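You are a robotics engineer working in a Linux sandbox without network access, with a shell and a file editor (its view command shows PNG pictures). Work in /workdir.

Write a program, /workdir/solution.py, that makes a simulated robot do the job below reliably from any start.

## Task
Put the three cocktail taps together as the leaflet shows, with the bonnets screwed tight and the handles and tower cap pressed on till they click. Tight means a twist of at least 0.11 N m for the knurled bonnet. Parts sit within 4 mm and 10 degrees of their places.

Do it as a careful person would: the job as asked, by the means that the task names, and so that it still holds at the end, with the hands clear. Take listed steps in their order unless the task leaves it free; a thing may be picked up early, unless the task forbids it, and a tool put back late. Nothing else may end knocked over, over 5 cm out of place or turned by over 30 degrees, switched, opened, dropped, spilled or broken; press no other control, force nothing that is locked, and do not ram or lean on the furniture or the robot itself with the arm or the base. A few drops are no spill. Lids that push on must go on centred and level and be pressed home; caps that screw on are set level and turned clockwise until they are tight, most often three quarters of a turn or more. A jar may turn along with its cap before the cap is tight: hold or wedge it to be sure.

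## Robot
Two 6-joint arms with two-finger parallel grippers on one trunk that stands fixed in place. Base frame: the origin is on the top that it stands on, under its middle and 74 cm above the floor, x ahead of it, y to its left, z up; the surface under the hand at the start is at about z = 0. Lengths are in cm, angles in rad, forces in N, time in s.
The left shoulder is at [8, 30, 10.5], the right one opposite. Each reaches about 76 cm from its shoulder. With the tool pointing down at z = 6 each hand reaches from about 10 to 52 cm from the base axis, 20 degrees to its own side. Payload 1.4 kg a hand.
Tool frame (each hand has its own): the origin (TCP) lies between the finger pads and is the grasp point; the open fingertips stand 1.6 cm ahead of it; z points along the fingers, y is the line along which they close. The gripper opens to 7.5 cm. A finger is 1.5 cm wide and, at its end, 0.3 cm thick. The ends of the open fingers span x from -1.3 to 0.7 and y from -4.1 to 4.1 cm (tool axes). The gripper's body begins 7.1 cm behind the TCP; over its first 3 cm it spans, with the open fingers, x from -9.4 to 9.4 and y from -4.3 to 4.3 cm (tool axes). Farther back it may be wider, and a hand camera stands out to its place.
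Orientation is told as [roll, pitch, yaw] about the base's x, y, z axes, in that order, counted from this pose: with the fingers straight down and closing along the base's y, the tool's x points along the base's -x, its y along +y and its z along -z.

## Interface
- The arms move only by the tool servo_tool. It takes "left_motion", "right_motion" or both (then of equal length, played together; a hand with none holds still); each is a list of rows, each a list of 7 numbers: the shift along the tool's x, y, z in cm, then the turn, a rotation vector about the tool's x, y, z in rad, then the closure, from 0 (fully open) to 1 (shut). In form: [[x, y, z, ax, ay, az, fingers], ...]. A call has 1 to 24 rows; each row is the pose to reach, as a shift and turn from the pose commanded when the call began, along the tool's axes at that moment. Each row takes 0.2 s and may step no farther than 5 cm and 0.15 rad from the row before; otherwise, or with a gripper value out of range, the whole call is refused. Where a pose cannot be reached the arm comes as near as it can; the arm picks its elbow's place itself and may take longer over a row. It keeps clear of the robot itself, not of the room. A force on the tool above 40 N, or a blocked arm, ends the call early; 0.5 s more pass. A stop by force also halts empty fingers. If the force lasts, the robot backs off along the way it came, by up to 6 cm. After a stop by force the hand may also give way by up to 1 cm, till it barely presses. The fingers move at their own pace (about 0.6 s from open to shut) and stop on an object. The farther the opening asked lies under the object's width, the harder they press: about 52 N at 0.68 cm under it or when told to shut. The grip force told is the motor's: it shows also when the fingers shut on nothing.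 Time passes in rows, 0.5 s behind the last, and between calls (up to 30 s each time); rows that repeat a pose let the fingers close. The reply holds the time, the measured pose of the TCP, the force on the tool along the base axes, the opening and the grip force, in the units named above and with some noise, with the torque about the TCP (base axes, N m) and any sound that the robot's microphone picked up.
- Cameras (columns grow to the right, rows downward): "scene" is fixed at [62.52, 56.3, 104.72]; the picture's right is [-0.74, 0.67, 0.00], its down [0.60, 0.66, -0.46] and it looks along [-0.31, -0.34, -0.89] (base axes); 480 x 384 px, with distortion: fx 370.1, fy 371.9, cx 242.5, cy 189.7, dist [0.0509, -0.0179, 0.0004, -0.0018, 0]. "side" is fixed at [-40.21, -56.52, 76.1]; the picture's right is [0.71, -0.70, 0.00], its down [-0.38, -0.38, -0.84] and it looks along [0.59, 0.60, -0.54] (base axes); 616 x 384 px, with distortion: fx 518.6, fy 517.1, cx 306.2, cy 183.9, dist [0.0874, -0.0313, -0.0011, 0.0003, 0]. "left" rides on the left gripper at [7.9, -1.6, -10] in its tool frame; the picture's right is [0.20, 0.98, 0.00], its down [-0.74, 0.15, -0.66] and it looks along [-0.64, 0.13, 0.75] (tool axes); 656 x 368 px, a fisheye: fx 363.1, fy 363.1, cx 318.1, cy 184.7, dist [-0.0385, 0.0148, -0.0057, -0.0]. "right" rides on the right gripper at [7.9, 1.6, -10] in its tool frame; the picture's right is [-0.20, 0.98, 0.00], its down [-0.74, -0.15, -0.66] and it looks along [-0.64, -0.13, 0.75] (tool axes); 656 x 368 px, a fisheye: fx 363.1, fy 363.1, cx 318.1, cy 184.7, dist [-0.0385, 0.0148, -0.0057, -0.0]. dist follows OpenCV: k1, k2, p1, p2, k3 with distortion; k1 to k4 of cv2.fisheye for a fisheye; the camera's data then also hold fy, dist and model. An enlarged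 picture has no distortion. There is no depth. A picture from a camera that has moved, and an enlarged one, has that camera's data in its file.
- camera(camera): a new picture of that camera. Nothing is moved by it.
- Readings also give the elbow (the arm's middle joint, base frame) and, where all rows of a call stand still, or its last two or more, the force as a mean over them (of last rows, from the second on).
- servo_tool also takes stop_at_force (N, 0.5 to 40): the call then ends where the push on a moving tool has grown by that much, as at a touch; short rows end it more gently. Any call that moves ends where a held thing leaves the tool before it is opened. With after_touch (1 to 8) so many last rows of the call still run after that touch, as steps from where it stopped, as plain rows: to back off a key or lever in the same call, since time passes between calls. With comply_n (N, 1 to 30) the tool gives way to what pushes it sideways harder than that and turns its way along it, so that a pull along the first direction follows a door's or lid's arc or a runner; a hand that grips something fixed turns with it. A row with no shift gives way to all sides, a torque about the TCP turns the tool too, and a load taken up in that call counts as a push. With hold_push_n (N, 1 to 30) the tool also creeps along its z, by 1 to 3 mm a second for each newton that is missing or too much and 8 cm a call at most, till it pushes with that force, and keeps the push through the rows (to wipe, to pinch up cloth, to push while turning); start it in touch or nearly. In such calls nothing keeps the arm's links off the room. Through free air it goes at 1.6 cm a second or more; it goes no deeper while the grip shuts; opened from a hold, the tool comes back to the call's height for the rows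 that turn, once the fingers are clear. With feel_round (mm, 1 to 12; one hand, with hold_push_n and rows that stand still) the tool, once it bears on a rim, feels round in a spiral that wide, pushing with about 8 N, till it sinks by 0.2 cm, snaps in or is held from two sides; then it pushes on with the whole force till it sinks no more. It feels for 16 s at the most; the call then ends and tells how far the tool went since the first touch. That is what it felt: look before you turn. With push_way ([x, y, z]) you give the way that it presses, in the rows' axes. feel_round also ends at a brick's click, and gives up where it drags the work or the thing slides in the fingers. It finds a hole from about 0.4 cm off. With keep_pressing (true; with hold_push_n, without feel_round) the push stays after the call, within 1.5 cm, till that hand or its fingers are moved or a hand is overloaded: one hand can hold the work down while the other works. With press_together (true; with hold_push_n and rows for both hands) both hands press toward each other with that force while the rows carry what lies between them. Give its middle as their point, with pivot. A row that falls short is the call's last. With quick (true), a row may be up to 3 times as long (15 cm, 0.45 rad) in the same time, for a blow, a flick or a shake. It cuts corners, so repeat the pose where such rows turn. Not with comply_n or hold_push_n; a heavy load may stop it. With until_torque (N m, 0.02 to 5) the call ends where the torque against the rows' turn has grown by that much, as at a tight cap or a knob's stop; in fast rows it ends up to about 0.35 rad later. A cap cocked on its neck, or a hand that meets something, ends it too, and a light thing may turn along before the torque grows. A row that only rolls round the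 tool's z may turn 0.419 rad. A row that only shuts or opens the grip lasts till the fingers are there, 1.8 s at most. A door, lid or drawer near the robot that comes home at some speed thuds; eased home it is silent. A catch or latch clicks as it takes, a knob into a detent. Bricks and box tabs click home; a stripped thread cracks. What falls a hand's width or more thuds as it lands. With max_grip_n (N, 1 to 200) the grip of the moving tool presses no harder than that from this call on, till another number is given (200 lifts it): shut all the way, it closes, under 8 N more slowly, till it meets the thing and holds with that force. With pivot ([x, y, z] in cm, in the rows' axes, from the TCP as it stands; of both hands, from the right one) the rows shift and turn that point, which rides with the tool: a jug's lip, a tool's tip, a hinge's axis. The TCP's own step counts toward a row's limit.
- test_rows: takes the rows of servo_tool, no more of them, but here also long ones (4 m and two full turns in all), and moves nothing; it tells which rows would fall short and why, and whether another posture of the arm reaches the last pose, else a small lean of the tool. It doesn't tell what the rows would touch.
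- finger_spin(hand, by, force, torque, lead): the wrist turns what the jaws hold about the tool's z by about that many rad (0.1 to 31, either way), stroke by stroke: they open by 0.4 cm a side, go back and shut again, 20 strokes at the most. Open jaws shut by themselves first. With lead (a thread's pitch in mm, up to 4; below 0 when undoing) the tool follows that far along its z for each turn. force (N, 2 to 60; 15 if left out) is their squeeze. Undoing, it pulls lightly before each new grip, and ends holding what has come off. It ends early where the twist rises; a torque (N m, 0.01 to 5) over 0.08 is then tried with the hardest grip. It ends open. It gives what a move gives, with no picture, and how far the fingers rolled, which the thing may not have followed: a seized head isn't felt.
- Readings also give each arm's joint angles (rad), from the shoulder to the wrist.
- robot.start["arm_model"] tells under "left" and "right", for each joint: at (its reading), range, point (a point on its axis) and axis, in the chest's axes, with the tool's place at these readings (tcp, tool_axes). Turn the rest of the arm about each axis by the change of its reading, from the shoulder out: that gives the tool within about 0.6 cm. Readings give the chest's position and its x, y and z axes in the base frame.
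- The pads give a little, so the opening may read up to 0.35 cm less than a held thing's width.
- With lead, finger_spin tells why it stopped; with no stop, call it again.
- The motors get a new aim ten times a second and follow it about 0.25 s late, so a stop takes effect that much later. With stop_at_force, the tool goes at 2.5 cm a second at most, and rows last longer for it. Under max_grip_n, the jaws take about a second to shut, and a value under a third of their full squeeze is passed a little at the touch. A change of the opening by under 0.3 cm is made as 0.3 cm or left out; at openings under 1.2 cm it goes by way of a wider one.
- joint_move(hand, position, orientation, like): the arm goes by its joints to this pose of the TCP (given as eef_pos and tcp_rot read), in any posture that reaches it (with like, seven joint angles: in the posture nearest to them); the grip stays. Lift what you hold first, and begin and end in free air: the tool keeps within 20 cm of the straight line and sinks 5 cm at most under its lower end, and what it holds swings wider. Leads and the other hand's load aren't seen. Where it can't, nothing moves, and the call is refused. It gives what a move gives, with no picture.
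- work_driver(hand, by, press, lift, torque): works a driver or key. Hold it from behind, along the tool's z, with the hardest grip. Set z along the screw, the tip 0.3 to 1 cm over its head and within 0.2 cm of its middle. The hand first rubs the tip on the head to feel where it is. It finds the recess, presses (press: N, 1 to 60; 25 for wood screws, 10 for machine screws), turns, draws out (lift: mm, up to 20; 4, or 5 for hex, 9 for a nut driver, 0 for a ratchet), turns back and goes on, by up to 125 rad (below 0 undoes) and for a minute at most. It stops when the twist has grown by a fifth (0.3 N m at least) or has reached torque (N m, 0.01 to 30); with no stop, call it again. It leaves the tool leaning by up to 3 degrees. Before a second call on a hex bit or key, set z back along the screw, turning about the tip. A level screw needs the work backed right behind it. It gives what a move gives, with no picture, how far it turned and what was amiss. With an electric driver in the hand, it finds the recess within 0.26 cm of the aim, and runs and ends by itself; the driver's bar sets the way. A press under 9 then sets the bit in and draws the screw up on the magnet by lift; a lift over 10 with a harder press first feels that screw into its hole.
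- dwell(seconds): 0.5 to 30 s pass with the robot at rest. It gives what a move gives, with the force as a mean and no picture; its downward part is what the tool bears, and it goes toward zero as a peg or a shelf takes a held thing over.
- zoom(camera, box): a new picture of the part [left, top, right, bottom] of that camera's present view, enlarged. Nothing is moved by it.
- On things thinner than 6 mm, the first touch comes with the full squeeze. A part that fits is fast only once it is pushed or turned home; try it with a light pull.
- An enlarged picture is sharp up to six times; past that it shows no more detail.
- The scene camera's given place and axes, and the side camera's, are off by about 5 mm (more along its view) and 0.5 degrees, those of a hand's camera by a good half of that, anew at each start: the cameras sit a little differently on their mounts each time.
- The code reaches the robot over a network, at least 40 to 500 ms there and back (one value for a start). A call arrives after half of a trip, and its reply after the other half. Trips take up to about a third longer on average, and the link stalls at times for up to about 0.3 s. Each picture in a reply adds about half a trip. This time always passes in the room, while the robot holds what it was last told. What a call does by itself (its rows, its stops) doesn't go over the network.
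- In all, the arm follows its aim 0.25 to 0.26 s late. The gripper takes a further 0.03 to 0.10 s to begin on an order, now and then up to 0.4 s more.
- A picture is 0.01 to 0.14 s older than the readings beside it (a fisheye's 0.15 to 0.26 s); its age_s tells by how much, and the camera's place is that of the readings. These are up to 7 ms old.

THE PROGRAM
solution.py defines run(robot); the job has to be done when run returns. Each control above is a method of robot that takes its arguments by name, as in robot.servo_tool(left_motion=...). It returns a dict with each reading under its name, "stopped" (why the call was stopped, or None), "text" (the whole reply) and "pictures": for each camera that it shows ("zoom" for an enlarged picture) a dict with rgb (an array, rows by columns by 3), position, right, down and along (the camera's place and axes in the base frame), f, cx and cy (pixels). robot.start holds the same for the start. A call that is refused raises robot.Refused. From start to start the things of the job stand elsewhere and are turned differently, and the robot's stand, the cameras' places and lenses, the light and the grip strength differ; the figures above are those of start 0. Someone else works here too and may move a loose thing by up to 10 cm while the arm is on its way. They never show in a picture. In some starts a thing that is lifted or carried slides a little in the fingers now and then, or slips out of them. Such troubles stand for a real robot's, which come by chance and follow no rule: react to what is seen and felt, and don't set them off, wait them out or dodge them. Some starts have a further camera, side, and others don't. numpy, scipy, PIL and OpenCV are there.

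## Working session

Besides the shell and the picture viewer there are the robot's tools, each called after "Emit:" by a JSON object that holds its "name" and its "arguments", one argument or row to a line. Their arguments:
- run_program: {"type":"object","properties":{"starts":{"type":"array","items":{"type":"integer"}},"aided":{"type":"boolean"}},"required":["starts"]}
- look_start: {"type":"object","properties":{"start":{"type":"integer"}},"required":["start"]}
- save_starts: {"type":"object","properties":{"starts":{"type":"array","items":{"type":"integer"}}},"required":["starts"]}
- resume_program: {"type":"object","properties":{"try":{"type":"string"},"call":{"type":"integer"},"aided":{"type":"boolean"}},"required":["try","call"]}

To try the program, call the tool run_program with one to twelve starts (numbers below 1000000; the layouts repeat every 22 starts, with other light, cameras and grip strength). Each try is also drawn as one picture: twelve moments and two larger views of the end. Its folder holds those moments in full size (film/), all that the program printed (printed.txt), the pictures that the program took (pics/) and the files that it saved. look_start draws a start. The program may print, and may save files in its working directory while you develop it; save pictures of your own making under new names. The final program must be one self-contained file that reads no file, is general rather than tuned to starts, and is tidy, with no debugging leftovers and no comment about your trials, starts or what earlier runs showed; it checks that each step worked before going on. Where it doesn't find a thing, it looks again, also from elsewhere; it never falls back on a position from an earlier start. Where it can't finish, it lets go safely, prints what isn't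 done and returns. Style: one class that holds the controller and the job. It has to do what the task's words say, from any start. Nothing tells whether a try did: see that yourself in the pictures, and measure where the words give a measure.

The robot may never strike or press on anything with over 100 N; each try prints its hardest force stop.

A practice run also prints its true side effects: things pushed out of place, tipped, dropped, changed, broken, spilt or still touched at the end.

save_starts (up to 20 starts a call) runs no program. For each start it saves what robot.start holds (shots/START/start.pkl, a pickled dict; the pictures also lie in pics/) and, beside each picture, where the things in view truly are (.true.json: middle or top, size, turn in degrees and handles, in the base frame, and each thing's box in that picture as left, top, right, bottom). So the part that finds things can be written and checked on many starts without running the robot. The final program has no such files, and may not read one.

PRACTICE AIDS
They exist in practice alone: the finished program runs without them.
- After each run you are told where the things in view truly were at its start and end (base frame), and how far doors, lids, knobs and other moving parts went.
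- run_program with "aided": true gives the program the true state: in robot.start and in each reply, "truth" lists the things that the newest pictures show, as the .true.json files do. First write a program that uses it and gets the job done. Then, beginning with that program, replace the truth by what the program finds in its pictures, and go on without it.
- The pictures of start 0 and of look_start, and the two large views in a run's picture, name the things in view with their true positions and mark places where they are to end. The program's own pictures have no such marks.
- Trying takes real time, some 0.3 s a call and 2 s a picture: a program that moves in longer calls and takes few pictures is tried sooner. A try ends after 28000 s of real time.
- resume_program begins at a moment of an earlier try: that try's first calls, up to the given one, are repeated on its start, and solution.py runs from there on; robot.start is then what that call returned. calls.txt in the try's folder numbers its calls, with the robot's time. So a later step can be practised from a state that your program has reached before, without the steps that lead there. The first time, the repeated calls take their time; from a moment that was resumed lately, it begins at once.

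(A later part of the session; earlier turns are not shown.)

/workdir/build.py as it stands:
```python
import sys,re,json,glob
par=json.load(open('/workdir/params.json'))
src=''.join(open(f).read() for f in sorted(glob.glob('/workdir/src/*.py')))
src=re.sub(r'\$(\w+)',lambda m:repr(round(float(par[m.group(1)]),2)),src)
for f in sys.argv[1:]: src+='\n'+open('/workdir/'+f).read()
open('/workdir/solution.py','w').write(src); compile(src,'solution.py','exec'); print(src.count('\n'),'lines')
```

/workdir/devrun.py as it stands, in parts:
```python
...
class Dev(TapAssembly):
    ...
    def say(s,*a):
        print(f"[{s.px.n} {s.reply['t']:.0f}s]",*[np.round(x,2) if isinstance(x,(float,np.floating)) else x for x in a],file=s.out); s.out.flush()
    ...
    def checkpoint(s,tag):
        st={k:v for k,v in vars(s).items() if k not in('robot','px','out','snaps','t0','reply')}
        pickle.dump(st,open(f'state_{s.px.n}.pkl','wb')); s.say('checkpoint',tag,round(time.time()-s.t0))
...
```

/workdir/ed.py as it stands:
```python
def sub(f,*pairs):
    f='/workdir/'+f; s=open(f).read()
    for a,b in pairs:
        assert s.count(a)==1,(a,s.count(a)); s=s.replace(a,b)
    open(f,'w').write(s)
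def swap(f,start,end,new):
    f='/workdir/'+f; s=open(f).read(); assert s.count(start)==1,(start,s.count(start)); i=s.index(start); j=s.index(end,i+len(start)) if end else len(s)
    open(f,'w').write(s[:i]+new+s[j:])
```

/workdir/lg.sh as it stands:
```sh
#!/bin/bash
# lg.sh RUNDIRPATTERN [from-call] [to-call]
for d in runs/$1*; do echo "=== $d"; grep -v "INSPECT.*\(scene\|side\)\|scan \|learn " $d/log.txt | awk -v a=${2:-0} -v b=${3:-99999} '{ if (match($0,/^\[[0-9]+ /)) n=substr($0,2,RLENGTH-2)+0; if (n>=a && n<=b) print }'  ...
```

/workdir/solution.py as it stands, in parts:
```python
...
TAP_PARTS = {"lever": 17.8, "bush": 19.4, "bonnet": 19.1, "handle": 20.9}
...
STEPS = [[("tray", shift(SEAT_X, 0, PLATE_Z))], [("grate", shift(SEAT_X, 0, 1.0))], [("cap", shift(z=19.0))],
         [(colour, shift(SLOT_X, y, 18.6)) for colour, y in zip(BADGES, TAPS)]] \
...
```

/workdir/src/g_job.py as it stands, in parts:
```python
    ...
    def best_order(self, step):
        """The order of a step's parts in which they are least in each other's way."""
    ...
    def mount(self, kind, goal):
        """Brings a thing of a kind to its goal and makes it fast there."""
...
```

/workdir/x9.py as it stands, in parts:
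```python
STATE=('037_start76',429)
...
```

Emit:
{"name": "resume_program", "arguments": {
  "try": "037_start76",
  "call": 429,
  "aided": true
}}

```text
start 76: the program ran to its end; ended at 1032 s after 44 calls; force stops 0; side effects: none; picture: runs/038_start76/film.png
truly, at the start (base frame, cm): drip tray middle [19.7, 12.4, 1.1], turned -113.0 degrees; drip grate middle [37.7, 22.4, 1.6], turned -84.0 degrees; negroni badge middle [41.5, -36.2, 4.7], turned -88.0 degrees; valve lever middle [36.0, -29.4, 2.8], turned -88.0 degrees; nylon bush middle [21.6, -30.7, 0.5], turned -109.0 degrees; spritz badge middle [41.8, -43.2, 4.7], turned -88.0 degrees; valve lever middle [36.3, -36.4, 2.8], turned -88.0 degrees; nylon bush middle [19.9, -38.7, 0.5], turned -65.0 degrees; mojito badge middle [41.2, -29.2, 4.7], turned -88.0 degrees; valve lever middle [36.6, -43.4, 2.8], turned -88.0 degrees; nylon bush middle [34.7, -50.6, 0.5], turned -72.0 degrees; tower cap middle [49.0, 13.7, 1.5], turned -92.0 degrees; knurled bonnet middle [13.2, -19.5, 1.1], turned -85.0 degrees; tap handle middle [46.4, -29.0, 5.5], turned -88.0 degrees; knurled bonnet middle [28.6, -37.2, 1.1], turned -114.0 degrees; tap handle middle [46.7, -36.0, 5.5], turned -88.0 degrees
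truly, at the end (base frame, cm): drip tray middle [27.4, -9.5, 1.7], turned -90.0 degrees; drip grate middle [27.4, -9.6, 2.6], turned -90.0 degrees; negroni badge middle [34.5, -1.7, 21.9], turned -89.0 degrees; valve lever middle [36.1, -29.4, 2.8], turned -88.0 degrees; nylon bush middle [21.6, -30.7, 0.5], turned -109.0 degrees; spritz badge middle [34.5, -9.5, 21.9], turned -87.0 degrees; valve lever middle [36.3, -36.4, 2.8], turned -88.0 degrees; nylon bush middle [19.9, -38.7, 0.5], turned -65.0 degrees; mojito badge middle [34.5, -17.3, 21.9], turned -88.0 degrees; valve lever middle [29.3, -1.7, 20.1], turned -14.0 degrees; nylon bush middle [29.3, -1.7, 19.9], turned 73.0 degrees; tower cap middle [39.3, -9.5, 20.5], turned -112.0 degrees; knurled bonnet middle [13.2, -19.5, 1.1], turned -85.0 degrees; tap handle middle [29.3, -1.7, 25.0], turned -40.0 degrees; knurled bonnet middle [29.3, -1.7, 19.7], turned -24.0 degrees; tap handle middle [46.7, -36.0, 5.5], turned -88.0 degrees
LEFT ['lever', 'lever', 'bush', 'bush', 'bonnet', 'bonnet', 'handle', 'handle']
calls 473 real 106
```

```bash
cd /workdir; W=190 ./lg.sh 038_start76
```

```text
=== runs/038_start76
[430 936s] STEP handle [-10.03 7.8 20.9 ]
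[432 939s] FIND handle
[435 946s] SCAN 435 right handle 3
[436 946s] INSPECT handle right sure match 0.69 paint 0.53 share 0.68 n 169 at [5.72 -28.18 1.68] 0.0 tilt 0.18
[438 961s] INSPECT handle right sure match 0.76 paint 0.8 share 1.0 n 249 at [5.59 -28.09 1.51] 0.0 tilt 0.46
[438 961s] FOUND handle 27 [44.9 -38.1 5.61] tilt 0.46 true [46.7, -36.0, 5.5] [1.4, 9.6] -88.0 0
[438 961s] fetch handle right tilt 35.0 w 2.36 [0. 0. 0.]
[441 967s] INSPECT handle right sure match 0.75 paint 0.68 share 0.91 n 215 at [7.02 -19.51 1.35] 2.35 tilt 0.17
[444 973s] approach off mm [0.3 -0.1 0.6] deg [-0. -0.4 -0. ] F [-0.3, -0.1, 1.9] T [-0.05, 0.06, 0.01] w 4.59 0.0
[446 978s] lifted off mm [0. 0. 0.] deg [0. -0. 0.] F [-0.8, -0.7, -1.8] T [-0.02, -0.03, 0.01] w 2.29 51.2
[446 978s] carry handle 57 92 top 24.9 tilt 0.54 cpu 2.8
[448 985s] measure_grip match 0.78 252 moved mm [-0.1 -0.1 0.1] deg [0.5 -0.6 -0. ]
[450 988s] sight_place match 0.74 260 moved mm [-2.1 1.6 -1.5] deg [0. 0. 0.1]
[450 988s] CROSS handle right hand [29.44 -2.35 27.35] z [0.36 0.43] true [29.3, -1.8, 27.3] [23.1, 31.4] -40.0 1
[455 995s] approach off mm [0.2 -0.3 0.7] deg [0.3 -0.1 -0.2] F [-1.7, -2.7, -2.8] T [0.01, -0.03, 0.0] w 2.29 51.2
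[456 998s] low off mm [0.1 0.2 4. ] deg [0.4 -0.3 -0.1] F [-0.1, -0.4, 7.9] T [-0.16, 0.08, 0.02] w 2.29 51.1
[456 998s] true [29.3, -1.6, 25.1] [21.0, 29.2] -40.0 0
[457 998s] measure_grip match 0.81 254 moved mm [0.1 0.1 -0.1] deg [-0.2 0.2 0. ]
[457 998s] release off mm [0.2 0.3 1. ] deg [0.1 -0.1 -0.1] F [-0.1, -0.4, 7.9] T [-0.16, 0.08, 0.02] w 2.29 51.1
[457 998s] true [29.3, -1.6, 25.1] [21.0, 29.2] -40.0 0
[460 1002s] sight_place match 0.75 250 moved mm [0.9 0.2 -0.5] deg [0.1 0.1 -0.2]
[461 1002s] sight_on_tower match 0.81 200 moved mm [-1.2 -0.4 2.1] deg [-0.1 -0.2 0. ]
[461 1002s] SEEN handle True [-10.14 7.76 21.11] [-0.2 -0.2 50. ] tilt 0.23 true [29.3, -1.7, 25.1] [21.0, 29.2] -40.0 0
[461 1002s] prod left [-9.96 7.67 30.26] z [0.47 -0.81 -0.34]
[465 1015s] sight_place match 0.79 162 moved mm [0.3 -1.6 -0.2] deg [-0.1 0. -0.1]
[467 1020s] approach off mm [0.8 -0.4 0.1] deg [0.1 -0.1 -0.1] F [0.7, -1.7, 3.1] T [0.07, 0.01, -0.01] w 0.0 38.9
[468 1022s] push [-10.58 8.83 30.16] [0.47 -0.81 -0.34] [2.0, -0.1, 6.7] true [29.3, -1.7, 25.1] [21.0, 29.2] -40.0 1
[469 1024s] push [-10.78 8.85 29.84] [0.47 -0.81 -0.35] [-1.1, 0.9, 7.7] true [29.3, -1.8, 25.1] [20.9, 29.2] -40.0 1
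[470 1025s] push [-10.86 8.98 29.26] [0.46 -0.81 -0.35] [0.5, -0.2, 12.6] true [29.2, -1.7, 25.1] [20.9, 29.2] -40.0 1
[471 1027s] > {} ['heard: snap']
[471 1027s] push [-10.69 8.93 28.76] [0.46 -0.81 -0.37] [-0.3, -0.6, 20.0] true [29.3, -1.8, 25.0] [20.8, 29.1] -40.0 1
[472 1030s] push [-10.43 8.72 30.55] [0.48 -0.82 -0.33] [-0.3, 0.0, -1.7] true [29.3, -1.7, 25.0] [20.9, 29.1] -40.0 0
[473 1032s] pressed true [29.3, -1.7, 25.0] [20.9, 29.1] -40.0 0
[473 1032s] checkpoint done handle 106
[473 1032s] plan [7.35 -26.38 1.4 ] False False 2.03 True
[473 1032s] plan [5.59 -28.09 1.51] False True 3.6 True
```

```bash
cd /workdir; cat > x10.py <<'EOF'
def experiment(d):
    if not STATE: assert d.persist(d.get_ready,3); d.checkpoint('ready')
    persist=d.persist; d.persist=lambda f,n:persist(f,min(n,6))
    d.random=np.random.default_rng(int(abs(d.stand[0,3])*1000)); dead=set()
    for step in STEPS:
        step=[(k,g) for k,g in step if any(k==k2 and norm((g-g2)[:3,3])<1 for k2,g2 in d.todo)]
        for kind,goal in (d.best_order(step) if len(step)>1 else step):
            tap=round(goal[1,3]) if kind in TAP_PARTS else kind
            if tap in dead or kind=='grate' and 'tray' in dead: continue
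            d.drop=True; d.say('STEP',kind,goal[:3,3])
            if d.persist(lambda n:d.mount(kind,goal),1): d.checkpoint('done '+kind)
            else:
                d.drop=False; d.say('FAILED',kind); print('FAILED',kind); d.persist(d.stand_back,4); dead.add(tap); d.piece=None
                d.things=[t for t in d.things if not (t.lost and t.kind==kind)]
    d.drop=False; d.persist(d.stand_back,4); print('LEFT',[k for k,g in d.todo])
EOF
python3 build.py devrun.py x10.py
```

```text
2220 lines
```

Emit:
{"name": "run_program", "arguments": {
  "starts": [88,92],
  "aided": true
}}

```text
start 88: the program ran to its end; ended at 235 s after 99 calls; force stops 0; side effects: none; picture: runs/039_start88/film.png
truly, at the start (base frame, cm): drip tray middle [20.8, 38.8, 1.1], turned -96.0 degrees; drip grate middle [36.8, 38.4, 1.6], turned -93.0 degrees; negroni badge middle [45.1, -16.4, 4.7], turned -86.0 degrees; valve lever middle [39.4, -9.7, 2.8], turned -86.0 degrees; nylon bush middle [10.6, 6.1, 0.5], turned -78.0 degrees; spritz badge middle [45.5, -23.3, 4.7], turned -86.0 degrees; valve lever middle [39.9, -16.7, 2.8], turned -86.0 degrees; nylon bush middle [11.7, -4.3, 0.5], turned -94.0 degrees; mojito badge middle [44.6, -9.4, 4.7], turned -86.0 degrees; valve lever middle [40.4, -23.7, 2.8], turned -86.0 degrees; nylon bush middle [13.5, -18.1, 0.5], turned -116.0 degrees; tower cap middle [47.0, 30.5, 1.5], turned -90.0 degrees; knurled bonnet middle [30.3, -15.0, 1.1], turned -70.0 degrees; tap handle middle [49.8, -9.0, 5.5], turned -86.0 degrees; knurled bonnet middle [15.4, -22.5, 1.1], turned -93.0 degrees; tap handle middle [50.3, -16.0, 5.5], turned -86.0 degrees
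truly, at the end (base frame, cm): drip tray middle [22.1, 37.9, 1.1], turned -108.0 degrees; drip grate middle [36.8, 38.4, 1.6], turned -93.0 degrees; negroni badge middle [45.1, -16.4, 4.7], turned -86.0 degrees; valve lever middle [39.4, -9.7, 2.8], turned -86.0 degrees; nylon bush middle [10.6, 6.1, 0.5], turned -78.0 degrees; spritz badge middle [45.5, -23.3, 4.7], turned -86.0 degrees; valve lever middle [39.9, -16.7, 2.8], turned -86.0 degrees; nylon bush middle [11.7, -4.3, 0.5], turned -94.0 degrees; mojito badge middle [44.6, -9.4, 4.7], turned -86.0 degrees; valve lever middle [40.4, -23.7, 2.8], turned -86.0 degrees; nylon bush middle [13.5, -18.1, 0.5], turned -116.0 degrees; tower cap middle [47.0, 30.5, 1.5], turned -90.0 degrees; knurled bonnet middle [30.3, -15.0, 1.1], turned -70.0 degrees; tap handle middle [49.8, -9.0, 5.5], turned -86.0 degrees; knurled bonnet middle [15.4, -22.5, 1.1], turned -93.0 degrees; tap handle middle [50.3, -16.0, 5.5], turned -86.0 degrees
99 the tray slipped out of the fingers
ution.py", line 2028, in persist
    self.report(trouble)
    ~~~~~~~~~~~^^^^^^^^^
  File "solution.py", line 2182, in report
    s.say('SETBACK',e,*(s.tr(s.piece) if s.piece else ())); print(s.px.n,e); s.checkpoint('setback')
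                                                                             ~~~~~~~~~~~~^^^^^^^^^^^
  File "solution.py", line 2190, in checkpoint
    pickle.dump(st,open(f'state_{s.px.n}.pkl','wb')); s.say('checkpoint',tag,round(time.time()-s.t0))
    ~~~~~~~~~~~^^^^^^^^^^^^^^^^^^^^^^^^^^^^^^^^^^^^^
AttributeError: Can't get local object 'experiment.<locals>.<lambda>'

calls 99 real 216

start 92: the program ran to its end; ended at 188 s after 91 calls; force stops 0; side effects: none; picture: runs/039_start92/film.png
truly, at the start (base frame, cm): drip tray middle [23.4, 39.0, 1.1], turned -94.0 degrees; drip grate middle [38.4, 44.4, 1.6], turned -82.0 degrees; negroni badge middle [39.2, -20.4, 4.7], turned -93.0 degrees; valve lever middle [34.4, -13.1, 2.8], turned -93.0 degrees; nylon bush middle [25.0, -6.1, 0.5], turned -103.0 degrees; spritz badge middle [38.8, -27.4, 4.7], turned -93.0 degrees; valve lever middle [34.0, -20.1, 2.8], turned -93.0 degrees; nylon bush middle [26.0, -19.4, 0.5], turned -118.0 degrees; mojito badge middle [39.6, -13.4, 4.7], turned -93.0 degrees; valve lever middle [33.6, -27.1, 2.8], turned -93.0 degrees; nylon bush middle [25.6, -29.6, 0.5], turned -116.0 degrees; tower cap middle [48.9, 32.9, 1.5], turned -88.0 degrees; knurled bonnet middle [10.8, -2.1, 1.1], turned -101.0 degrees; tap handle middle [44.8, -13.7, 5.5], turned -93.0 degrees; knurled bonnet middle [20.5, -12.1, 1.1], turned -110.0 degrees; tap handle middle [44.4, -20.7, 5.5], turned -93.0 degrees
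truly, at the end (base frame, cm): drip tray middle [28.6, 35.2, 2.1], turned -145.0 degrees; drip grate middle [38.4, 44.4, 1.6], turned -82.0 degrees; negroni badge middle [39.2, -20.4, 4.7], turned -93.0 degrees; valve lever middle [34.4, -13.1, 2.8], turned -93.0 degrees; nylon bush middle [25.0, -6.1, 0.5], turned -103.0 degrees; spritz badge middle [38.8, -27.4, 4.7], turned -93.0 degrees; valve lever middle [34.0, -20.1, 2.8], turned -93.0 degrees; nylon bush middle [26.0, -19.4, 0.5], turned -118.0 degrees; mojito badge middle [39.6, -13.4, 4.7], turned -93.0 degrees; valve lever middle [33.6, -27.1, 2.8], turned -93.0 degrees; nylon bush middle [25.6, -29.6, 0.5], turned -116.0 degrees; tower cap middle [48.9, 32.9, 1.5], turned -88.0 degrees; knurled bonnet middle [10.8, -2.1, 1.1], turned -101.0 degrees; tap handle middle [44.8, -13.7, 5.5], turned -93.0 degrees; knurled bonnet middle [20.5, -12.1, 1.1], turned -110.0 degrees; tap handle middle [44.4, -20.7, 5.5], turned -93.0 degrees
91 the tray slipped out of the fingers
ution.py", line 2028, in persist
    self.report(trouble)
    ~~~~~~~~~~~^^^^^^^^^
  File "solution.py", line 2182, in report
    s.say('SETBACK',e,*(s.tr(s.piece) if s.piece else ())); print(s.px.n,e); s.checkpoint('setback')
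                                                                             ~~~~~~~~~~~~^^^^^^^^^^^
  File "solution.py", line 2190, in checkpoint
    pickle.dump(st,open(f'state_{s.px.n}.pkl','wb')); s.say('checkpoint',tag,round(time.time()-s.t0))
    ~~~~~~~~~~~^^^^^^^^^^^^^^^^^^^^^^^^^^^^^^^^^^^^^
AttributeError: Can't get local object 'experiment.<locals>.<lambda>'

calls 91 real 187
```

```bash
cd /workdir; cat > e1.py <<'EOF'
from ed import sub, swap
sub('devrun.py',("'snaps','t0','reply')","'snaps','t0','reply','persist')"))
EOF
python3 e1.py; python3 build.py devrun.py x10.py
```

```text
2220 lines
```

Emit:
{"name": "run_program", "arguments": {
  "starts": [88,92],
  "aided": true
}}

```text
start 88: the program ran to its end; ended at 5439 s after 1683 calls; force stops 0; side effects: none; picture: runs/040_start88/film.png
truly, at the start (base frame, cm): drip tray middle [20.8, 38.8, 1.1], turned -96.0 degrees; drip grate middle [36.8, 38.4, 1.6], turned -93.0 degrees; negroni badge middle [45.1, -16.4, 4.7], turned -86.0 degrees; valve lever middle [39.4, -9.7, 2.8], turned -86.0 degrees; nylon bush middle [10.6, 6.1, 0.5], turned -78.0 degrees; spritz badge middle [45.5, -23.3, 4.7], turned -86.0 degrees; valve lever middle [39.9, -16.7, 2.8], turned -86.0 degrees; nylon bush middle [11.7, -4.3, 0.5], turned -94.0 degrees; mojito badge middle [44.6, -9.4, 4.7], turned -86.0 degrees; valve lever middle [40.4, -23.7, 2.8], turned -86.0 degrees; nylon bush middle [13.5, -18.1, 0.5], turned -116.0 degrees; tower cap middle [47.0, 30.5, 1.5], turned -90.0 degrees; knurled bonnet middle [30.3, -15.0, 1.1], turned -70.0 degrees; tap handle middle [49.8, -9.0, 5.5], turned -86.0 degrees; knurled bonnet middle [15.4, -22.5, 1.1], turned -93.0 degrees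; tap handle middle [50.3, -16.0, 5.5], turned -86.0 degrees
truly, at the end (base frame, cm): 
98 the tray slipped out of the fingers
167 the grate slipped out of the fingers
178 the grate is not where it was
259 the cap slipped out of the fingers
308 the red slipped out of the fingers
416 the orange slipped out of the fingers
482 the green slipped out of the fingers
556 no arm can carry the green to its place
561 no arm can carry the green to its place
566 no arm can carry the green to its place
571 no arm can carry the green to its place
576 no arm can carry the green to its place
576 the green could not be mounted
FAILED green
588 the lever slipped out of the fingers
630 the bush slipped out of the fingers
631 a pose is out of the left arm's reach
687 the bonnet slipped out of the fingers
708 the fingers closed on 0.0 cm, not on 2.9 cm
823 the handle slipped out of the fingers
877 the lever slipped out of the fingers
905 no arm can carry the lever to its place
938 the lever slipped out of the fingers
1004 the bush slipped out of the fingers
1044 something is in the left hand's way
1161 the bush is not where it was
1172 the bush is not where it was
1311 no arm can carry the bush to its place
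1382 the bush slipped out of the fingers
1383 a pose is out of the left arm's reach
1383 the bush could not be mounted
FAILED bush
1394 the bonnet slipped out of the fingers
1513 the fingers closed on 0.3 cm, not on 2.9 cm
1551 the bonnet is not where it was
1600 the fingers closed on 0.0 cm, not on 2.9 cm
1637 the fingers closed on 0.0 cm, not on 2.9 cm
1682 no arm can carry the bonnet to its place
1682 the bonnet could not be mounted
FAILED bonnet
LEFT ['green', 'bush', 'bonnet', 'bonnet', 'handle', 'handle']
calls 1683 real 5767

start 92: the program ran to its end; ended at 4452 s after 1560 calls; force stops 1, the hardest at 53 N; side effects: none; picture: runs/040_start92/film.png
truly, at the start (base frame, cm): drip tray middle [23.4, 39.0, 1.1], turned -94.0 degrees; drip grate middle [38.4, 44.4, 1.6], turned -82.0 degrees; negroni badge middle [39.2, -20.4, 4.7], turned -93.0 degrees; valve lever middle [34.4, -13.1, 2.8], turned -93.0 degrees; nylon bush middle [25.0, -6.1, 0.5], turned -103.0 degrees; spritz badge middle [38.8, -27.4, 4.7], turned -93.0 degrees; valve lever middle [34.0, -20.1, 2.8], turned -93.0 degrees; nylon bush middle [26.0, -19.4, 0.5], turned -118.0 degrees; mojito badge middle [39.6, -13.4, 4.7], turned -93.0 degrees; valve lever middle [33.6, -27.1, 2.8], turned -93.0 degrees; nylon bush middle [25.6, -29.6, 0.5], turned -116.0 degrees; tower cap middle [48.9, 32.9, 1.5], turned -88.0 degrees; knurled bonnet middle [10.8, -2.1, 1.1], turned -101.0 degrees; tap handle middle [44.8, -13.7, 5.5], turned -93.0 degrees; knurled bonnet middle [20.5, -12.1, 1.1], turned -110.0 degrees; tap handle middle [44.4, -20.7, 5.5], turned -93.0 degrees
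truly, at the end (base frame, cm): drip tray middle [27.4, 10.6, 1.7], turned 90.0 degrees; drip grate middle [27.5, 10.8, 2.6], turned -90.0 degrees; negroni badge middle [34.5, 18.3, 21.9], turned 90.0 degrees; nylon bush middle [29.3, 2.7, 19.9], turned 124.0 degrees; spritz badge middle [34.5, 10.5, 21.9], turned -90.0 degrees; valve lever middle [29.3, 2.7, 20.1], turned 50.0 degrees; nylon bush middle [29.3, 18.3, 19.9], turned -101.0 degrees; mojito badge middle [63.8, -36.7, 0.4], turned 5.0 degrees; valve lever middle [29.3, 10.5, 20.1], turned -19.0 degrees; nylon bush middle [29.3, 10.5, 19.9], turned -15.0 degrees; tower cap middle [71.6, 25.1, 1.5], turned -37.0 degrees; knurled bonnet middle [29.3, 2.7, 19.7], turned -115.0 degrees; tap handle middle [51.0, -2.6, 1.1], turned -90.0 degrees; knurled bonnet middle [-0.2, 65.3, 1.5], turned -91.0 degrees; tap handle middle [29.3, 18.3, 25.0], turned -70.0 degrees; knurled bonnet middle [29.3, 18.3, 19.7], turned 35.0 degrees
88 the tray slipped out of the fingers
124 something is in the left hand's way
170 the grate slipped out of the fingers
273 the cap slipped out of the fingers
274 a pose is out of the left arm's reach
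294 no arm can carry the cap to its place
297 no hand's camera gets to face the cap
297 no arm can carry the cap to its place
388 the cap was not found
388 the cap could not be mounted
FAILED cap
400 the red slipped out of the fingers
445 the red slipped out of the fingers
511 the orange slipped out of the fingers
559 a pose is out of the left arm's reach
560 the left arm stopped on its way: stopped in row 5 (left hand): the force on the tool passed its limit at 53 N (the readings are from after the stop); the commanded pose is now the measured one
582 the green slipped out of the fingers
583 a pose is out of the left arm's reach
598 the green slipped out of the fingers
599 a pose is out of the right arm's reach
616 the fingers closed on 0.0 cm, not on 5.0 cm
660 the green slipped out of the fingers
660 the green could not be mounted
FAILED green
674 the lever slipped out of the fingers
723 the bush slipped out of the fingers
781 the bonnet slipped out of the fingers
885 the handle slipped out of the fingers
943 the lever slipped out of the fingers
982 the lever slipped out of the fingers
1039 no arm can carry the lever to its place
1135 the bush slipped out of the fingers
1197 the bush slipped out of the fingers
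1218 the bush is not where it was
1298 the bonnet slipped out of the fingers
1399 something is in the right hand's way
1399 no arm can carry the bonnet to its place
1430 the bonnet is not where it was
1446 the bonnet is not where it was
1456 the bonnet is not where it was
1484 no arm can carry the bonnet to its place
1484 the bonnet could not be mounted
FAILED bonnet
1495 the handle slipped out of the fingers
LEFT ['cap', 'green', 'bonnet', 'handle']
calls 1560 real 4830
```

```bash
cd /workdir; cat lg.sh; grep -E "DROP|SETBACK|FOUND|SHOVE|shoved|fetch|FAILED|done " runs/040_start88/log.txt | cut -c1-190 | sed 's/  */ /g'
```

```text
#!/bin/bash
# lg.sh RUNDIRPATTERN [from-call] [to-call]
for d in runs/$1*; do echo "=== $d"; grep -v "INSPECT.*\(scene\|side\)\|scan \|learn " $d/log.txt | awk -v a=${2:-0} -v b=${3:-99999} '{ if (match($0,/^\[[0-9]+ /)) n=substr($0,2,RLENGTH-2)+0; if (n>=a && n<=b) print }' | sed 's/  */ /g; s/\[ /[/g' | cut -c1-${W:-200}; done
[87 186s] fetch tray left tilt 10.0 w 0.35 [1. 0. 0.]
[97 227s] DROP tray 7 [-12.97 27.18 7.17]
[98 230s] SETBACK the tray slipped out of the fingers true [25.5, 37.6, 2.0] [0.0, 4.1] -124.0 5
[107 252s] FOUND tray 17 [25.06 38.07 2.05] tilt 5.93 true [25.5, 37.6, 2.0] [0.0, 4.1] -124.0 5
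[107 252s] fetch tray left tilt 10.0 w 0.35 [-1. -0. -0.]
[156 387s] checkpoint done tray 369
[156 387s] fetch grate left tilt 40.0 w 1.05 [-0. -1. -0.]
[166 442s] DROP grate 4 [-10.34 29.33 3.76]
[167 444s] SETBACK the grate slipped out of the fingers true [33.3, 39.8, 1.6] [0.0, 3.2] -81.0 0
[175 470s] FOUND grate 24 [32.84 40.49 1.5 ] tilt 0.48 true [33.3, 39.8, 1.6] [0.0, 3.2] -81.0 0
[175 470s] fetch grate left tilt 30.0 w 1.05 [-0. -1. -0.]
[178 477s] SETBACK the grate is not where it was true [25.8, 42.8, 1.6] [0.0, 3.2] -82.0 0
[184 496s] FOUND grate 20 [25.41 43.31 1.55] tilt 0.31 true [25.8, 42.8, 1.6] [0.0, 3.2] -82.0 0
[184 496s] fetch grate left tilt 0.0 w 1.05 [0. 1. 0.]
[250 708s] checkpoint done grate 712
[250 708s] fetch cap left tilt 25.0 w 5.4 [0. 0. 0.]
[258 735s] DROP cap 6 [ 5.7 12.5 17.8]
[259 738s] SETBACK the cap slipped out of the fingers true [41.7, 26.3, 1.5] [0.0, 2.9] -92.0 0
[266 758s] FOUND cap 19 [41.32 26.68 1.53] tilt 0.59 true [41.7, 26.3, 1.5] [0.0, 2.9] -92.0 0
[266 758s] fetch cap left tilt 25.0 w 5.4 [0. 0. 0.]
[297 823s] checkpoint done cap 813
[297 823s] fetch red left tilt 60.0 w 5.0 [0. 0. 0.]
[307 849s] DROP red 10 [ 6.69 -8.93 23.08]
[308 853s] SETBACK the red slipped out of the fingers true [39.4, 2.2, 1.0] [0.6, 1.4] -2.0 90
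[318 893s] FOUND red 40 [39.01 2.42 1.28] tilt 89.85 true [39.4, 2.2, 1.0] [0.6, 1.4] -2.0 90
[318 893s] SHOVE red [ 0.19 -5.13 1.27]
[327 941s] shoved [ -2.95 -10.25 1.27] -91.58 50 true [37.2, -1.1, 1.0] [0.6, 1.4] 20.0 90
[333 965s] FOUND red 30 [36.71 -0.86 1.26] tilt 89.32 true [37.2, -1.1, 1.0] [0.6, 1.4] 20.0 90
[333 965s] SHOVE red [-3.32 -8.62 1.22]
[342 1012s] shoved [ -7.14 -13.24 1.22] -69.59 58 true [35.1, -4.7, 0.8] [-0.1, 1.7] 54.0 95
[348 1038s] FOUND red 29 [34.67 -4.42 0.96] tilt 94.41 true [35.1, -4.7, 0.8] [-0.1, 1.7] 54.0 95
[348 1038s] fetch red left tilt 107.23 w 5.0 [0. 0. 0.]
[377 1124s] FOUND red 24 [45.05 47.74 0.23] tilt 90.1 true [45.6, 47.3, 0.4] [0.0, 0.8] 91.0 90
[377 1124s] fetch red left tilt 98.65 w 5.0 [0. 0. 0.]
[402 1181s] checkpoint done red 1200
[402 1181s] fetch orange right tilt 60.0 w 5.0 [0. 0. 0.]
[415 1218s] DROP orange 13 [ 1.14 -8.05 24.46]
[416 1221s] SETBACK the orange slipped out of the fingers true [46.3, 2.3, 0.4] [0.0, 0.8] -86.0 90
[425 1254s] FOUND orange 31 [45.87 2.57 0.69] tilt 89.62 true [46.3, 2.3, 0.4] [0.0, 0.8] -86.0 90
[425 1254s] fetch orange left tilt 115.66 w 5.0 [0. 0. 0.]
[450 1344s] FOUND orange 30 [35.3 36.05 0.45] tilt 89.81 true [35.8, 35.6, 0.4] [0.0, 0.8] -91.0 90
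[450 1344s] fetch orange left tilt 90.0 w 5.0 [0. 0. 0.]
[471 1396s] checkpoint done orange 1408
[471 1396s] fetch green right tilt 45.0 w 5.0 [0. 0. 0.]
[481 1426s] DROP green 5 [ 2.87 -14.64 17.16]
[482 1430s] SETBACK the green slipped out of the fingers true [47.6, -2.9, 0.4] [0.0, 0.8] -62.0 90
[490 1459s] FOUND green 26 [47.41 -2.9 0.69] tilt 89.51 true [47.6, -2.9, 0.4] [0.0, 0.8] -62.0 90
[490 1459s] SHOVE green [ 5.63 -15.17 0.66]
[501 1513s] shoved [ 8.3 -13.79 0.66] 27.34 51 true [48.1, -2.6, 0.4] [0.0, 0.8] -62.0 90
[508 1542s] FOUND green 29 [47.78 -2.64 0.8 ] tilt 89.9 true [48.1, -2.6, 0.4] [0.0, 0.8] -62.0 90
[508 1542s] SHOVE green [ 6.01 -14.93 0.8 ]
[517 1589s] shoved [ 9.01 -15.04 0.8 ] 27.9 46 true [49.8, -2.7, 0.4] [0.0, 0.8] -61.0 90
[524 1619s] FOUND green 35 [49.56 -2.52 0.73] tilt 88.97 true [49.8, -2.7, 0.4] [0.0, 0.8] -61.0 90
[524 1619s] SHOVE green [ 7.83 -14.88 0.68]
[532 1662s] shoved [ 13.07 -11.94 0.68] 29.26 46 true [54.1, -0.5, 0.4] [0.0, 0.8] -60.0 90
[540 1696s] FOUND green 37 [53.73 -0.24 0.77] tilt 89.54 true [54.1, -0.5, 0.4] [0.0, 0.8] -60.0 90
[540 1696s] SHOVE green [ 12.03 -12.65 0.75]
[549 1736s] shoved [ 10.56 -15.26 0.75] 30.53 43 true [53.4, -2.4, 0.4] [0.0, 0.8] -60.0 90
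[556 1760s] FOUND green 27 [53.13 -2.23 0.76] tilt 89.35 true [53.4, -2.4, 0.4] [0.0, 0.8] -60.0 90
[556 1760s] SHOVE green [ 11.42 -14.6 0.72]
[556 1760s] SETBACK no arm can carry the green to its place true [53.4, -2.4, 0.4] [0.0, 0.8] -60.0 90
[561 1790s] FOUND green 29 [52.94 -2.11 0.79] tilt 89.39 true [53.4, -2.4, 0.4] [0.0, 0.8] -60.0 90
[561 1790s] SHOVE green [ 11.25 -14.51 0.76]
[561 1790s] SETBACK no arm can carry the green to its place true [53.4, -2.4, 0.4] [0.0, 0.8] -60.0 90
[566 1820s] FOUND green 29 [53.08 -2.12 0.65] tilt 90.06 true [53.4, -2.4, 0.4] [0.0, 0.8] -60.0 90
[566 1820s] SHOVE green [ 11.37 -14.49 0.66]
[566 1820s] SETBACK no arm can carry the green to its place true [53.4, -2.4, 0.4] [0.0, 0.8] -60.0 90
[571 1849s] FOUND green 29 [52.96 -2.08 0.7 ] tilt 89.62 true [53.4, -2.4, 0.4] [0.0, 0.8] -60.0 90
[571 1849s] SHOVE green [ 11.25 -14.46 0.68]
[571 1849s] SETBACK no arm can carry the green to its place true [53.4, -2.4, 0.4] [0.0, 0.8] -60.0 90
[576 1879s] FOUND green 30 [52.93 -2.04 0.76] tilt 89.7 true [53.4, -2.4, 0.4] [0.0, 0.8] -60.0 90
[576 1879s] SHOVE green [ 11.22 -14.4 0.74]
[576 1879s] SETBACK no arm can carry the green to its place true [53.4, -2.4, 0.4] [0.0, 0.8] -60.0 90
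[576 1879s] SETBACK the green could not be mounted true [53.4, -2.4, 0.4] [0.0, 0.8] -60.0 90
[576 1879s] FAILED green
[577 1893s] fetch lever left tilt 25.0 w 0.8 [0. 0. 0.]
[587 1921s] DROP lever 8 [-14.3 -12.79 15.57]
[588 1923s] SETBACK the lever slipped out of the fingers true [40.2, -17.5, 2.8] [0.5, 5.1] -85.0 0
[597 1951s] FOUND lever 21 [31.51 3.91 2.15] tilt 95.33 true [40.2, -17.5, 2.8] [0.5, 5.1] -85.0 0
[597 1951s] fetch lever left tilt 35.0 w 0.8 [0. 0. 0.]
[620 2002s] checkpoint done lever 2045
[620 2002s] fetch bush left tilt 25.0 w 1.9 [0. 0. 0.]
[629 2029s] DROP bush 9 [-15.92 -2.18 21.71]
[630 2032s] SETBACK the bush slipped out of the fingers true [10.6, 6.1, 0.5] [0.0, 1.0] -78.0 0
[631 2034s] SETBACK a pose is out of the left arm's reach true [10.6, 6.1, 0.5] [0.0, 1.0] -78.0 0
[651 2092s] FOUND bush 70 [21.94 20.71 2.78] tilt 87.58 true [10.6, 6.1, 0.5] [0.0, 1.0] -78.0 0
[651 2092s] fetch bush left tilt 30.0 w 1.9 [0. 0. 0.]
[675 2156s] checkpoint done bush 2202
[675 2156s] fetch bonnet left tilt 25.0 w 2.9 [0. 0. 0.]
[686 2186s] DROP bonnet 6 [-13.39 -15.19 18.55]
[687 2189s] SETBACK the bonnet slipped out of the fingers true [23.5, -13.7, 1.5] [-0.5, 3.4] -28.0 90
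[701 2228s] FOUND bonnet 43 [24.31 -0.56 5.07] tilt 93.85 true [23.5, -13.7, 1.5] [-0.5, 3.4] -28.0 90
[701 2228s] fetch bonnet left tilt 80.0 w 2.9 [0. 0. 0.]
[708 2251s] SETBACK the fingers closed on 0.0 cm, not on 2.9 cm true [23.5, -13.7, 1.5] [-0.5, 3.4] -28.0 90
[721 2296s] FOUND bonnet 48 [23.8 -0.02 4.28] tilt 90.22 true [23.5, -13.7, 1.5] [-0.5, 3.4] -28.0 90
[721 2296s] fetch bonnet left tilt 40.0 w 2.9 [0. 0. 0.]
[813 2556s] checkpoint done bonnet 2597
[813 2556s] fetch handle left tilt 45.0 w 2.36 [0. 0. 0.]
[822 2582s] DROP handle 8 [ 1.66 -8.07 22.09]
[823 2584s] SETBACK the handle slipped out of the fingers true [42.3, -4.6, 1.1] [-0.7, 3.0] -63.0 86
[833 2621s] FOUND handle 32 [41.81 -4.28 1.23] tilt 85.68 true [42.3, -4.6, 1.1] [-0.7, 3.0] -63.0 86
[833 2621s] fetch handle left tilt 50.0 w 2.36 [0. 0. 0.]
[867 2709s] checkpoint done handle 2746
[867 2709s] fetch lever right tilt 30.0 w 0.8 [0. 0. 0.]
[876 2734s] DROP lever 4 [ 0.73 -25.72 11.03]
[877 2737s] SETBACK the lever slipped out of the fingers true [41.1, -20.0, 3.7] [1.4, 6.0] -81.0 0
[885 2759s] FOUND lever 19 [ 40.92 -19.83 3.81] tilt 0.85 true [41.1, -20.0, 3.7] [1.4, 6.0] -81.0 0
[885 2759s] fetch lever right tilt 30.0 w 0.8 [0. 0. 0.]
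[905 2800s] checkpoint done lever 2834
[905 2800s] SHOVE lever [-7.53 -4.62 2.36]
[905 2800s] SETBACK no arm can carry the lever to its place true [29.3, 2.7, 20.1] [17.8, 22.4] -51.0 0
[925 2880s] FOUND lever 75 [10.21 -8.22 0.52] tilt 92.51 true [10.7, -8.5, 0.6] [-0.5, 1.7] -40.0 94
[925 2880s] fetch lever left tilt 64.4 w 0.8 [0. 0. 0.]
[937 2918s] DROP lever 6 [-23.11 -15.99 7.36]
[938 2921s] SETBACK the lever slipped out of the fingers true [15.8, -5.0, 2.3] [0.0, 4.6] -17.0 0
[946 2941s] FOUND lever 18 [21.91 0.1 3.64] tilt 86.04 true [15.8, -5.0, 2.3] [0.0, 4.6] -17.0 0
[946 2941s] SHOVE lever [-16.95 -13.04 3.48]
[958 3001s] shoved [-19.86 -18.28 3.48] 91.04 57 true [15.8, -5.0, 2.3] [0.0, 4.6] -17.0 0
[970 3036s] FOUND lever 36 [15.39 -4.85 2.3 ] tilt 0.34 true [15.8, -5.0, 2.3] [0.0, 4.6] -17.0 0
[970 3036s] fetch lever right tilt 35.0 w 0.8 [0. 0. 0.]
[994 3087s] checkpoint done lever 3126
[994 3087s] fetch bush right tilt 40.0 w 1.9 [0. 0. 0.]
[1003 3142s] DROP bush 6 [-18.44 -1.65 17.45]
[1004 3145s] SETBACK the bush slipped out of the fingers true [18.3, 9.5, 0.5] [0.0, 1.0] -96.0 0
[1013 3169s] FOUND bush 17 [17.53 9.6 0.82] tilt 0.2 true [18.3, 9.5, 0.5] [0.0, 1.0] -96.0 0
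[1013 3169s] fetch bush right tilt 35.0 w 1.9 [0. 0. 0.]
[1036 3234s] checkpoint done bush 3299
[1036 3234s] fetch bush left tilt 60.0 w 1.9 [0. 0. 0.]
[1044 3267s] SETBACK something is in the left hand's way true [29.3, 18.3, 19.9] [19.4, 20.4] -25.0 0
[1158 3607s] FOUND bush 397 [53.84 48.77 0.95] tilt 83.69 true [29.3, 18.3, 19.9] [19.4, 20.4] -25.0 0
[1158 3607s] fetch bush left tilt 40.0 w 1.9 [0. 0. 0.]
[1161 3616s] SETBACK the bush is not where it was true [29.3, 18.3, 19.9] [19.4, 20.4] -25.0 0
[1169 3636s] FOUND bush 21 [52.93 36.24 1.48] tilt 90.23 true [29.3, 18.3, 19.9] [19.4, 20.4] -25.0 0
[1169 3636s] fetch bush left tilt 40.0 w 1.9 [0. 0. 0.]
[1172 3661s] SETBACK the bush is not where it was true [29.3, 18.3, 19.9] [19.4, 20.4] -25.0 0
[1263 3912s] FOUND bush 278 [52.73 32.62 1.1 ] tilt 94.16 true [29.3, 18.3, 19.9] [19.4, 20.4] -25.0 0
[1263 3912s] SHOVE bush [14.24 21.82 1.14]
[1272 3962s] shoved [13.81 15.83 1.14] 175.87 56 true [29.3, 18.3, 19.9] [19.4, 20.4] -25.0 0
[1311 4056s] FOUND bush 114 [22.96 11.16 3.13] tilt 94.71 true [29.3, 10.5, 19.9] [19.4, 20.4] -87.0 0
[1311 4056s] SHOVE bush [-15.47 0.32 3.17]
[1311 4056s] SETBACK no arm can carry the bush to its place true [29.3, 10.5, 19.9] [19.4, 20.4] -87.0 0
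[1370 4285s] FOUND bush 245 [ 6.07 -11.93 0.88] tilt 0.9 true [6.5, -12.3, 0.5] [0.0, 1.0] -23.0 180
[1370 4285s] fetch bush left tilt 25.0 w 1.9 [0. 0. 0.]
[1381 4320s] DROP bush 11 [-13.8 -9.07 24.11]
[1382 4323s] SETBACK the bush slipped out of the fingers true [25.6, -3.4, 2.8] [1.4, 4.2] 11.0 73
[1383 4325s] SETBACK a pose is out of the left arm's reach true [25.6, -3.4, 2.8] [1.4, 4.2] 11.0 73
[1383 4325s] SETBACK the bush could not be mounted true [25.6, -3.4, 2.8] [1.4, 4.2] 11.0 73
[1383 4325s] FAILED bush
[1384 4331s] fetch bonnet right tilt 40.0 w 2.9 [0. 0. 0.]
[1393 4358s] DROP bonnet 15 [-8.17 -7.61 25.94]
[1394 4361s] SETBACK the bonnet slipped out of the fingers true [23.5, -13.7, 1.5] [-0.5, 3.4] -28.0 90
[1504 4756s] FOUND bonnet 463 [25.07 22.11 2.54] tilt 84.52 true [29.3, 18.3, 19.7] [18.6, 20.8] 7.0 0
[1504 4756s] fetch bonnet left tilt 90.0 w 2.9 [0. 0. 0.]
[1513 4783s] SETBACK the fingers closed on 0.3 cm, not on 2.9 cm true [23.5, -13.7, 1.5] [-0.5, 3.4] -28.0 90
[1547 4902s] FOUND bonnet 117 [27.71 12.38 4.25] tilt 80.4 true [29.3, 18.3, 19.7] [18.6, 20.8] 7.0 0
[1547 4902s] SHOVE bonnet [-13.82 10.18 2.43]
[1551 4943s] SETBACK the bonnet is not where it was true [29.3, 18.3, 19.7] [18.6, 20.8] 7.0 0
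[1588 5084s] FOUND bonnet 154 [23.9 23.02 3.66] tilt 89.66 true [29.3, 18.3, 19.7] [18.6, 20.8] 7.0 0
[1588 5084s] fetch bonnet left tilt 80.0 w 2.9 [0. 0. 0.]
[1600 5117s] SETBACK the fingers closed on 0.0 cm, not on 2.9 cm true [29.3, 18.3, 19.7] [18.6, 20.8] 7.0 0
[1630 5223s] FOUND bonnet 112 [26.56 22.07 3.97] tilt 81.54 true [29.3, 18.3, 19.7] [18.6, 20.8] 7.0 0
[1630 5223s] fetch bonnet left tilt 35.0 w 2.9 [0. 0. 0.]
[1637 5256s] SETBACK the fingers closed on 0.0 cm, not on 2.9 cm true [29.3, 18.3, 19.7] [18.6, 20.8] 7.0 0
[1682 5405s] FOUND bonnet 161 [23.39 23.43 1.2 ] tilt 80.52 true [29.3, 18.3, 19.7] [18.6, 20.8] 7.0 0
[1682 5405s] SHOVE bonnet [-15.57 13.68 1.02]
[1682 5405s] SETBACK no arm can carry the bonnet to its place true [29.3, 18.3, 19.7] [18.6, 20.8] 7.0 0
[1682 5405s] SETBACK the bonnet could not be mounted true [29.3, 18.3, 19.7] [18.6, 20.8] 7.0 0
[1682 5405s] FAILED bonnet
```

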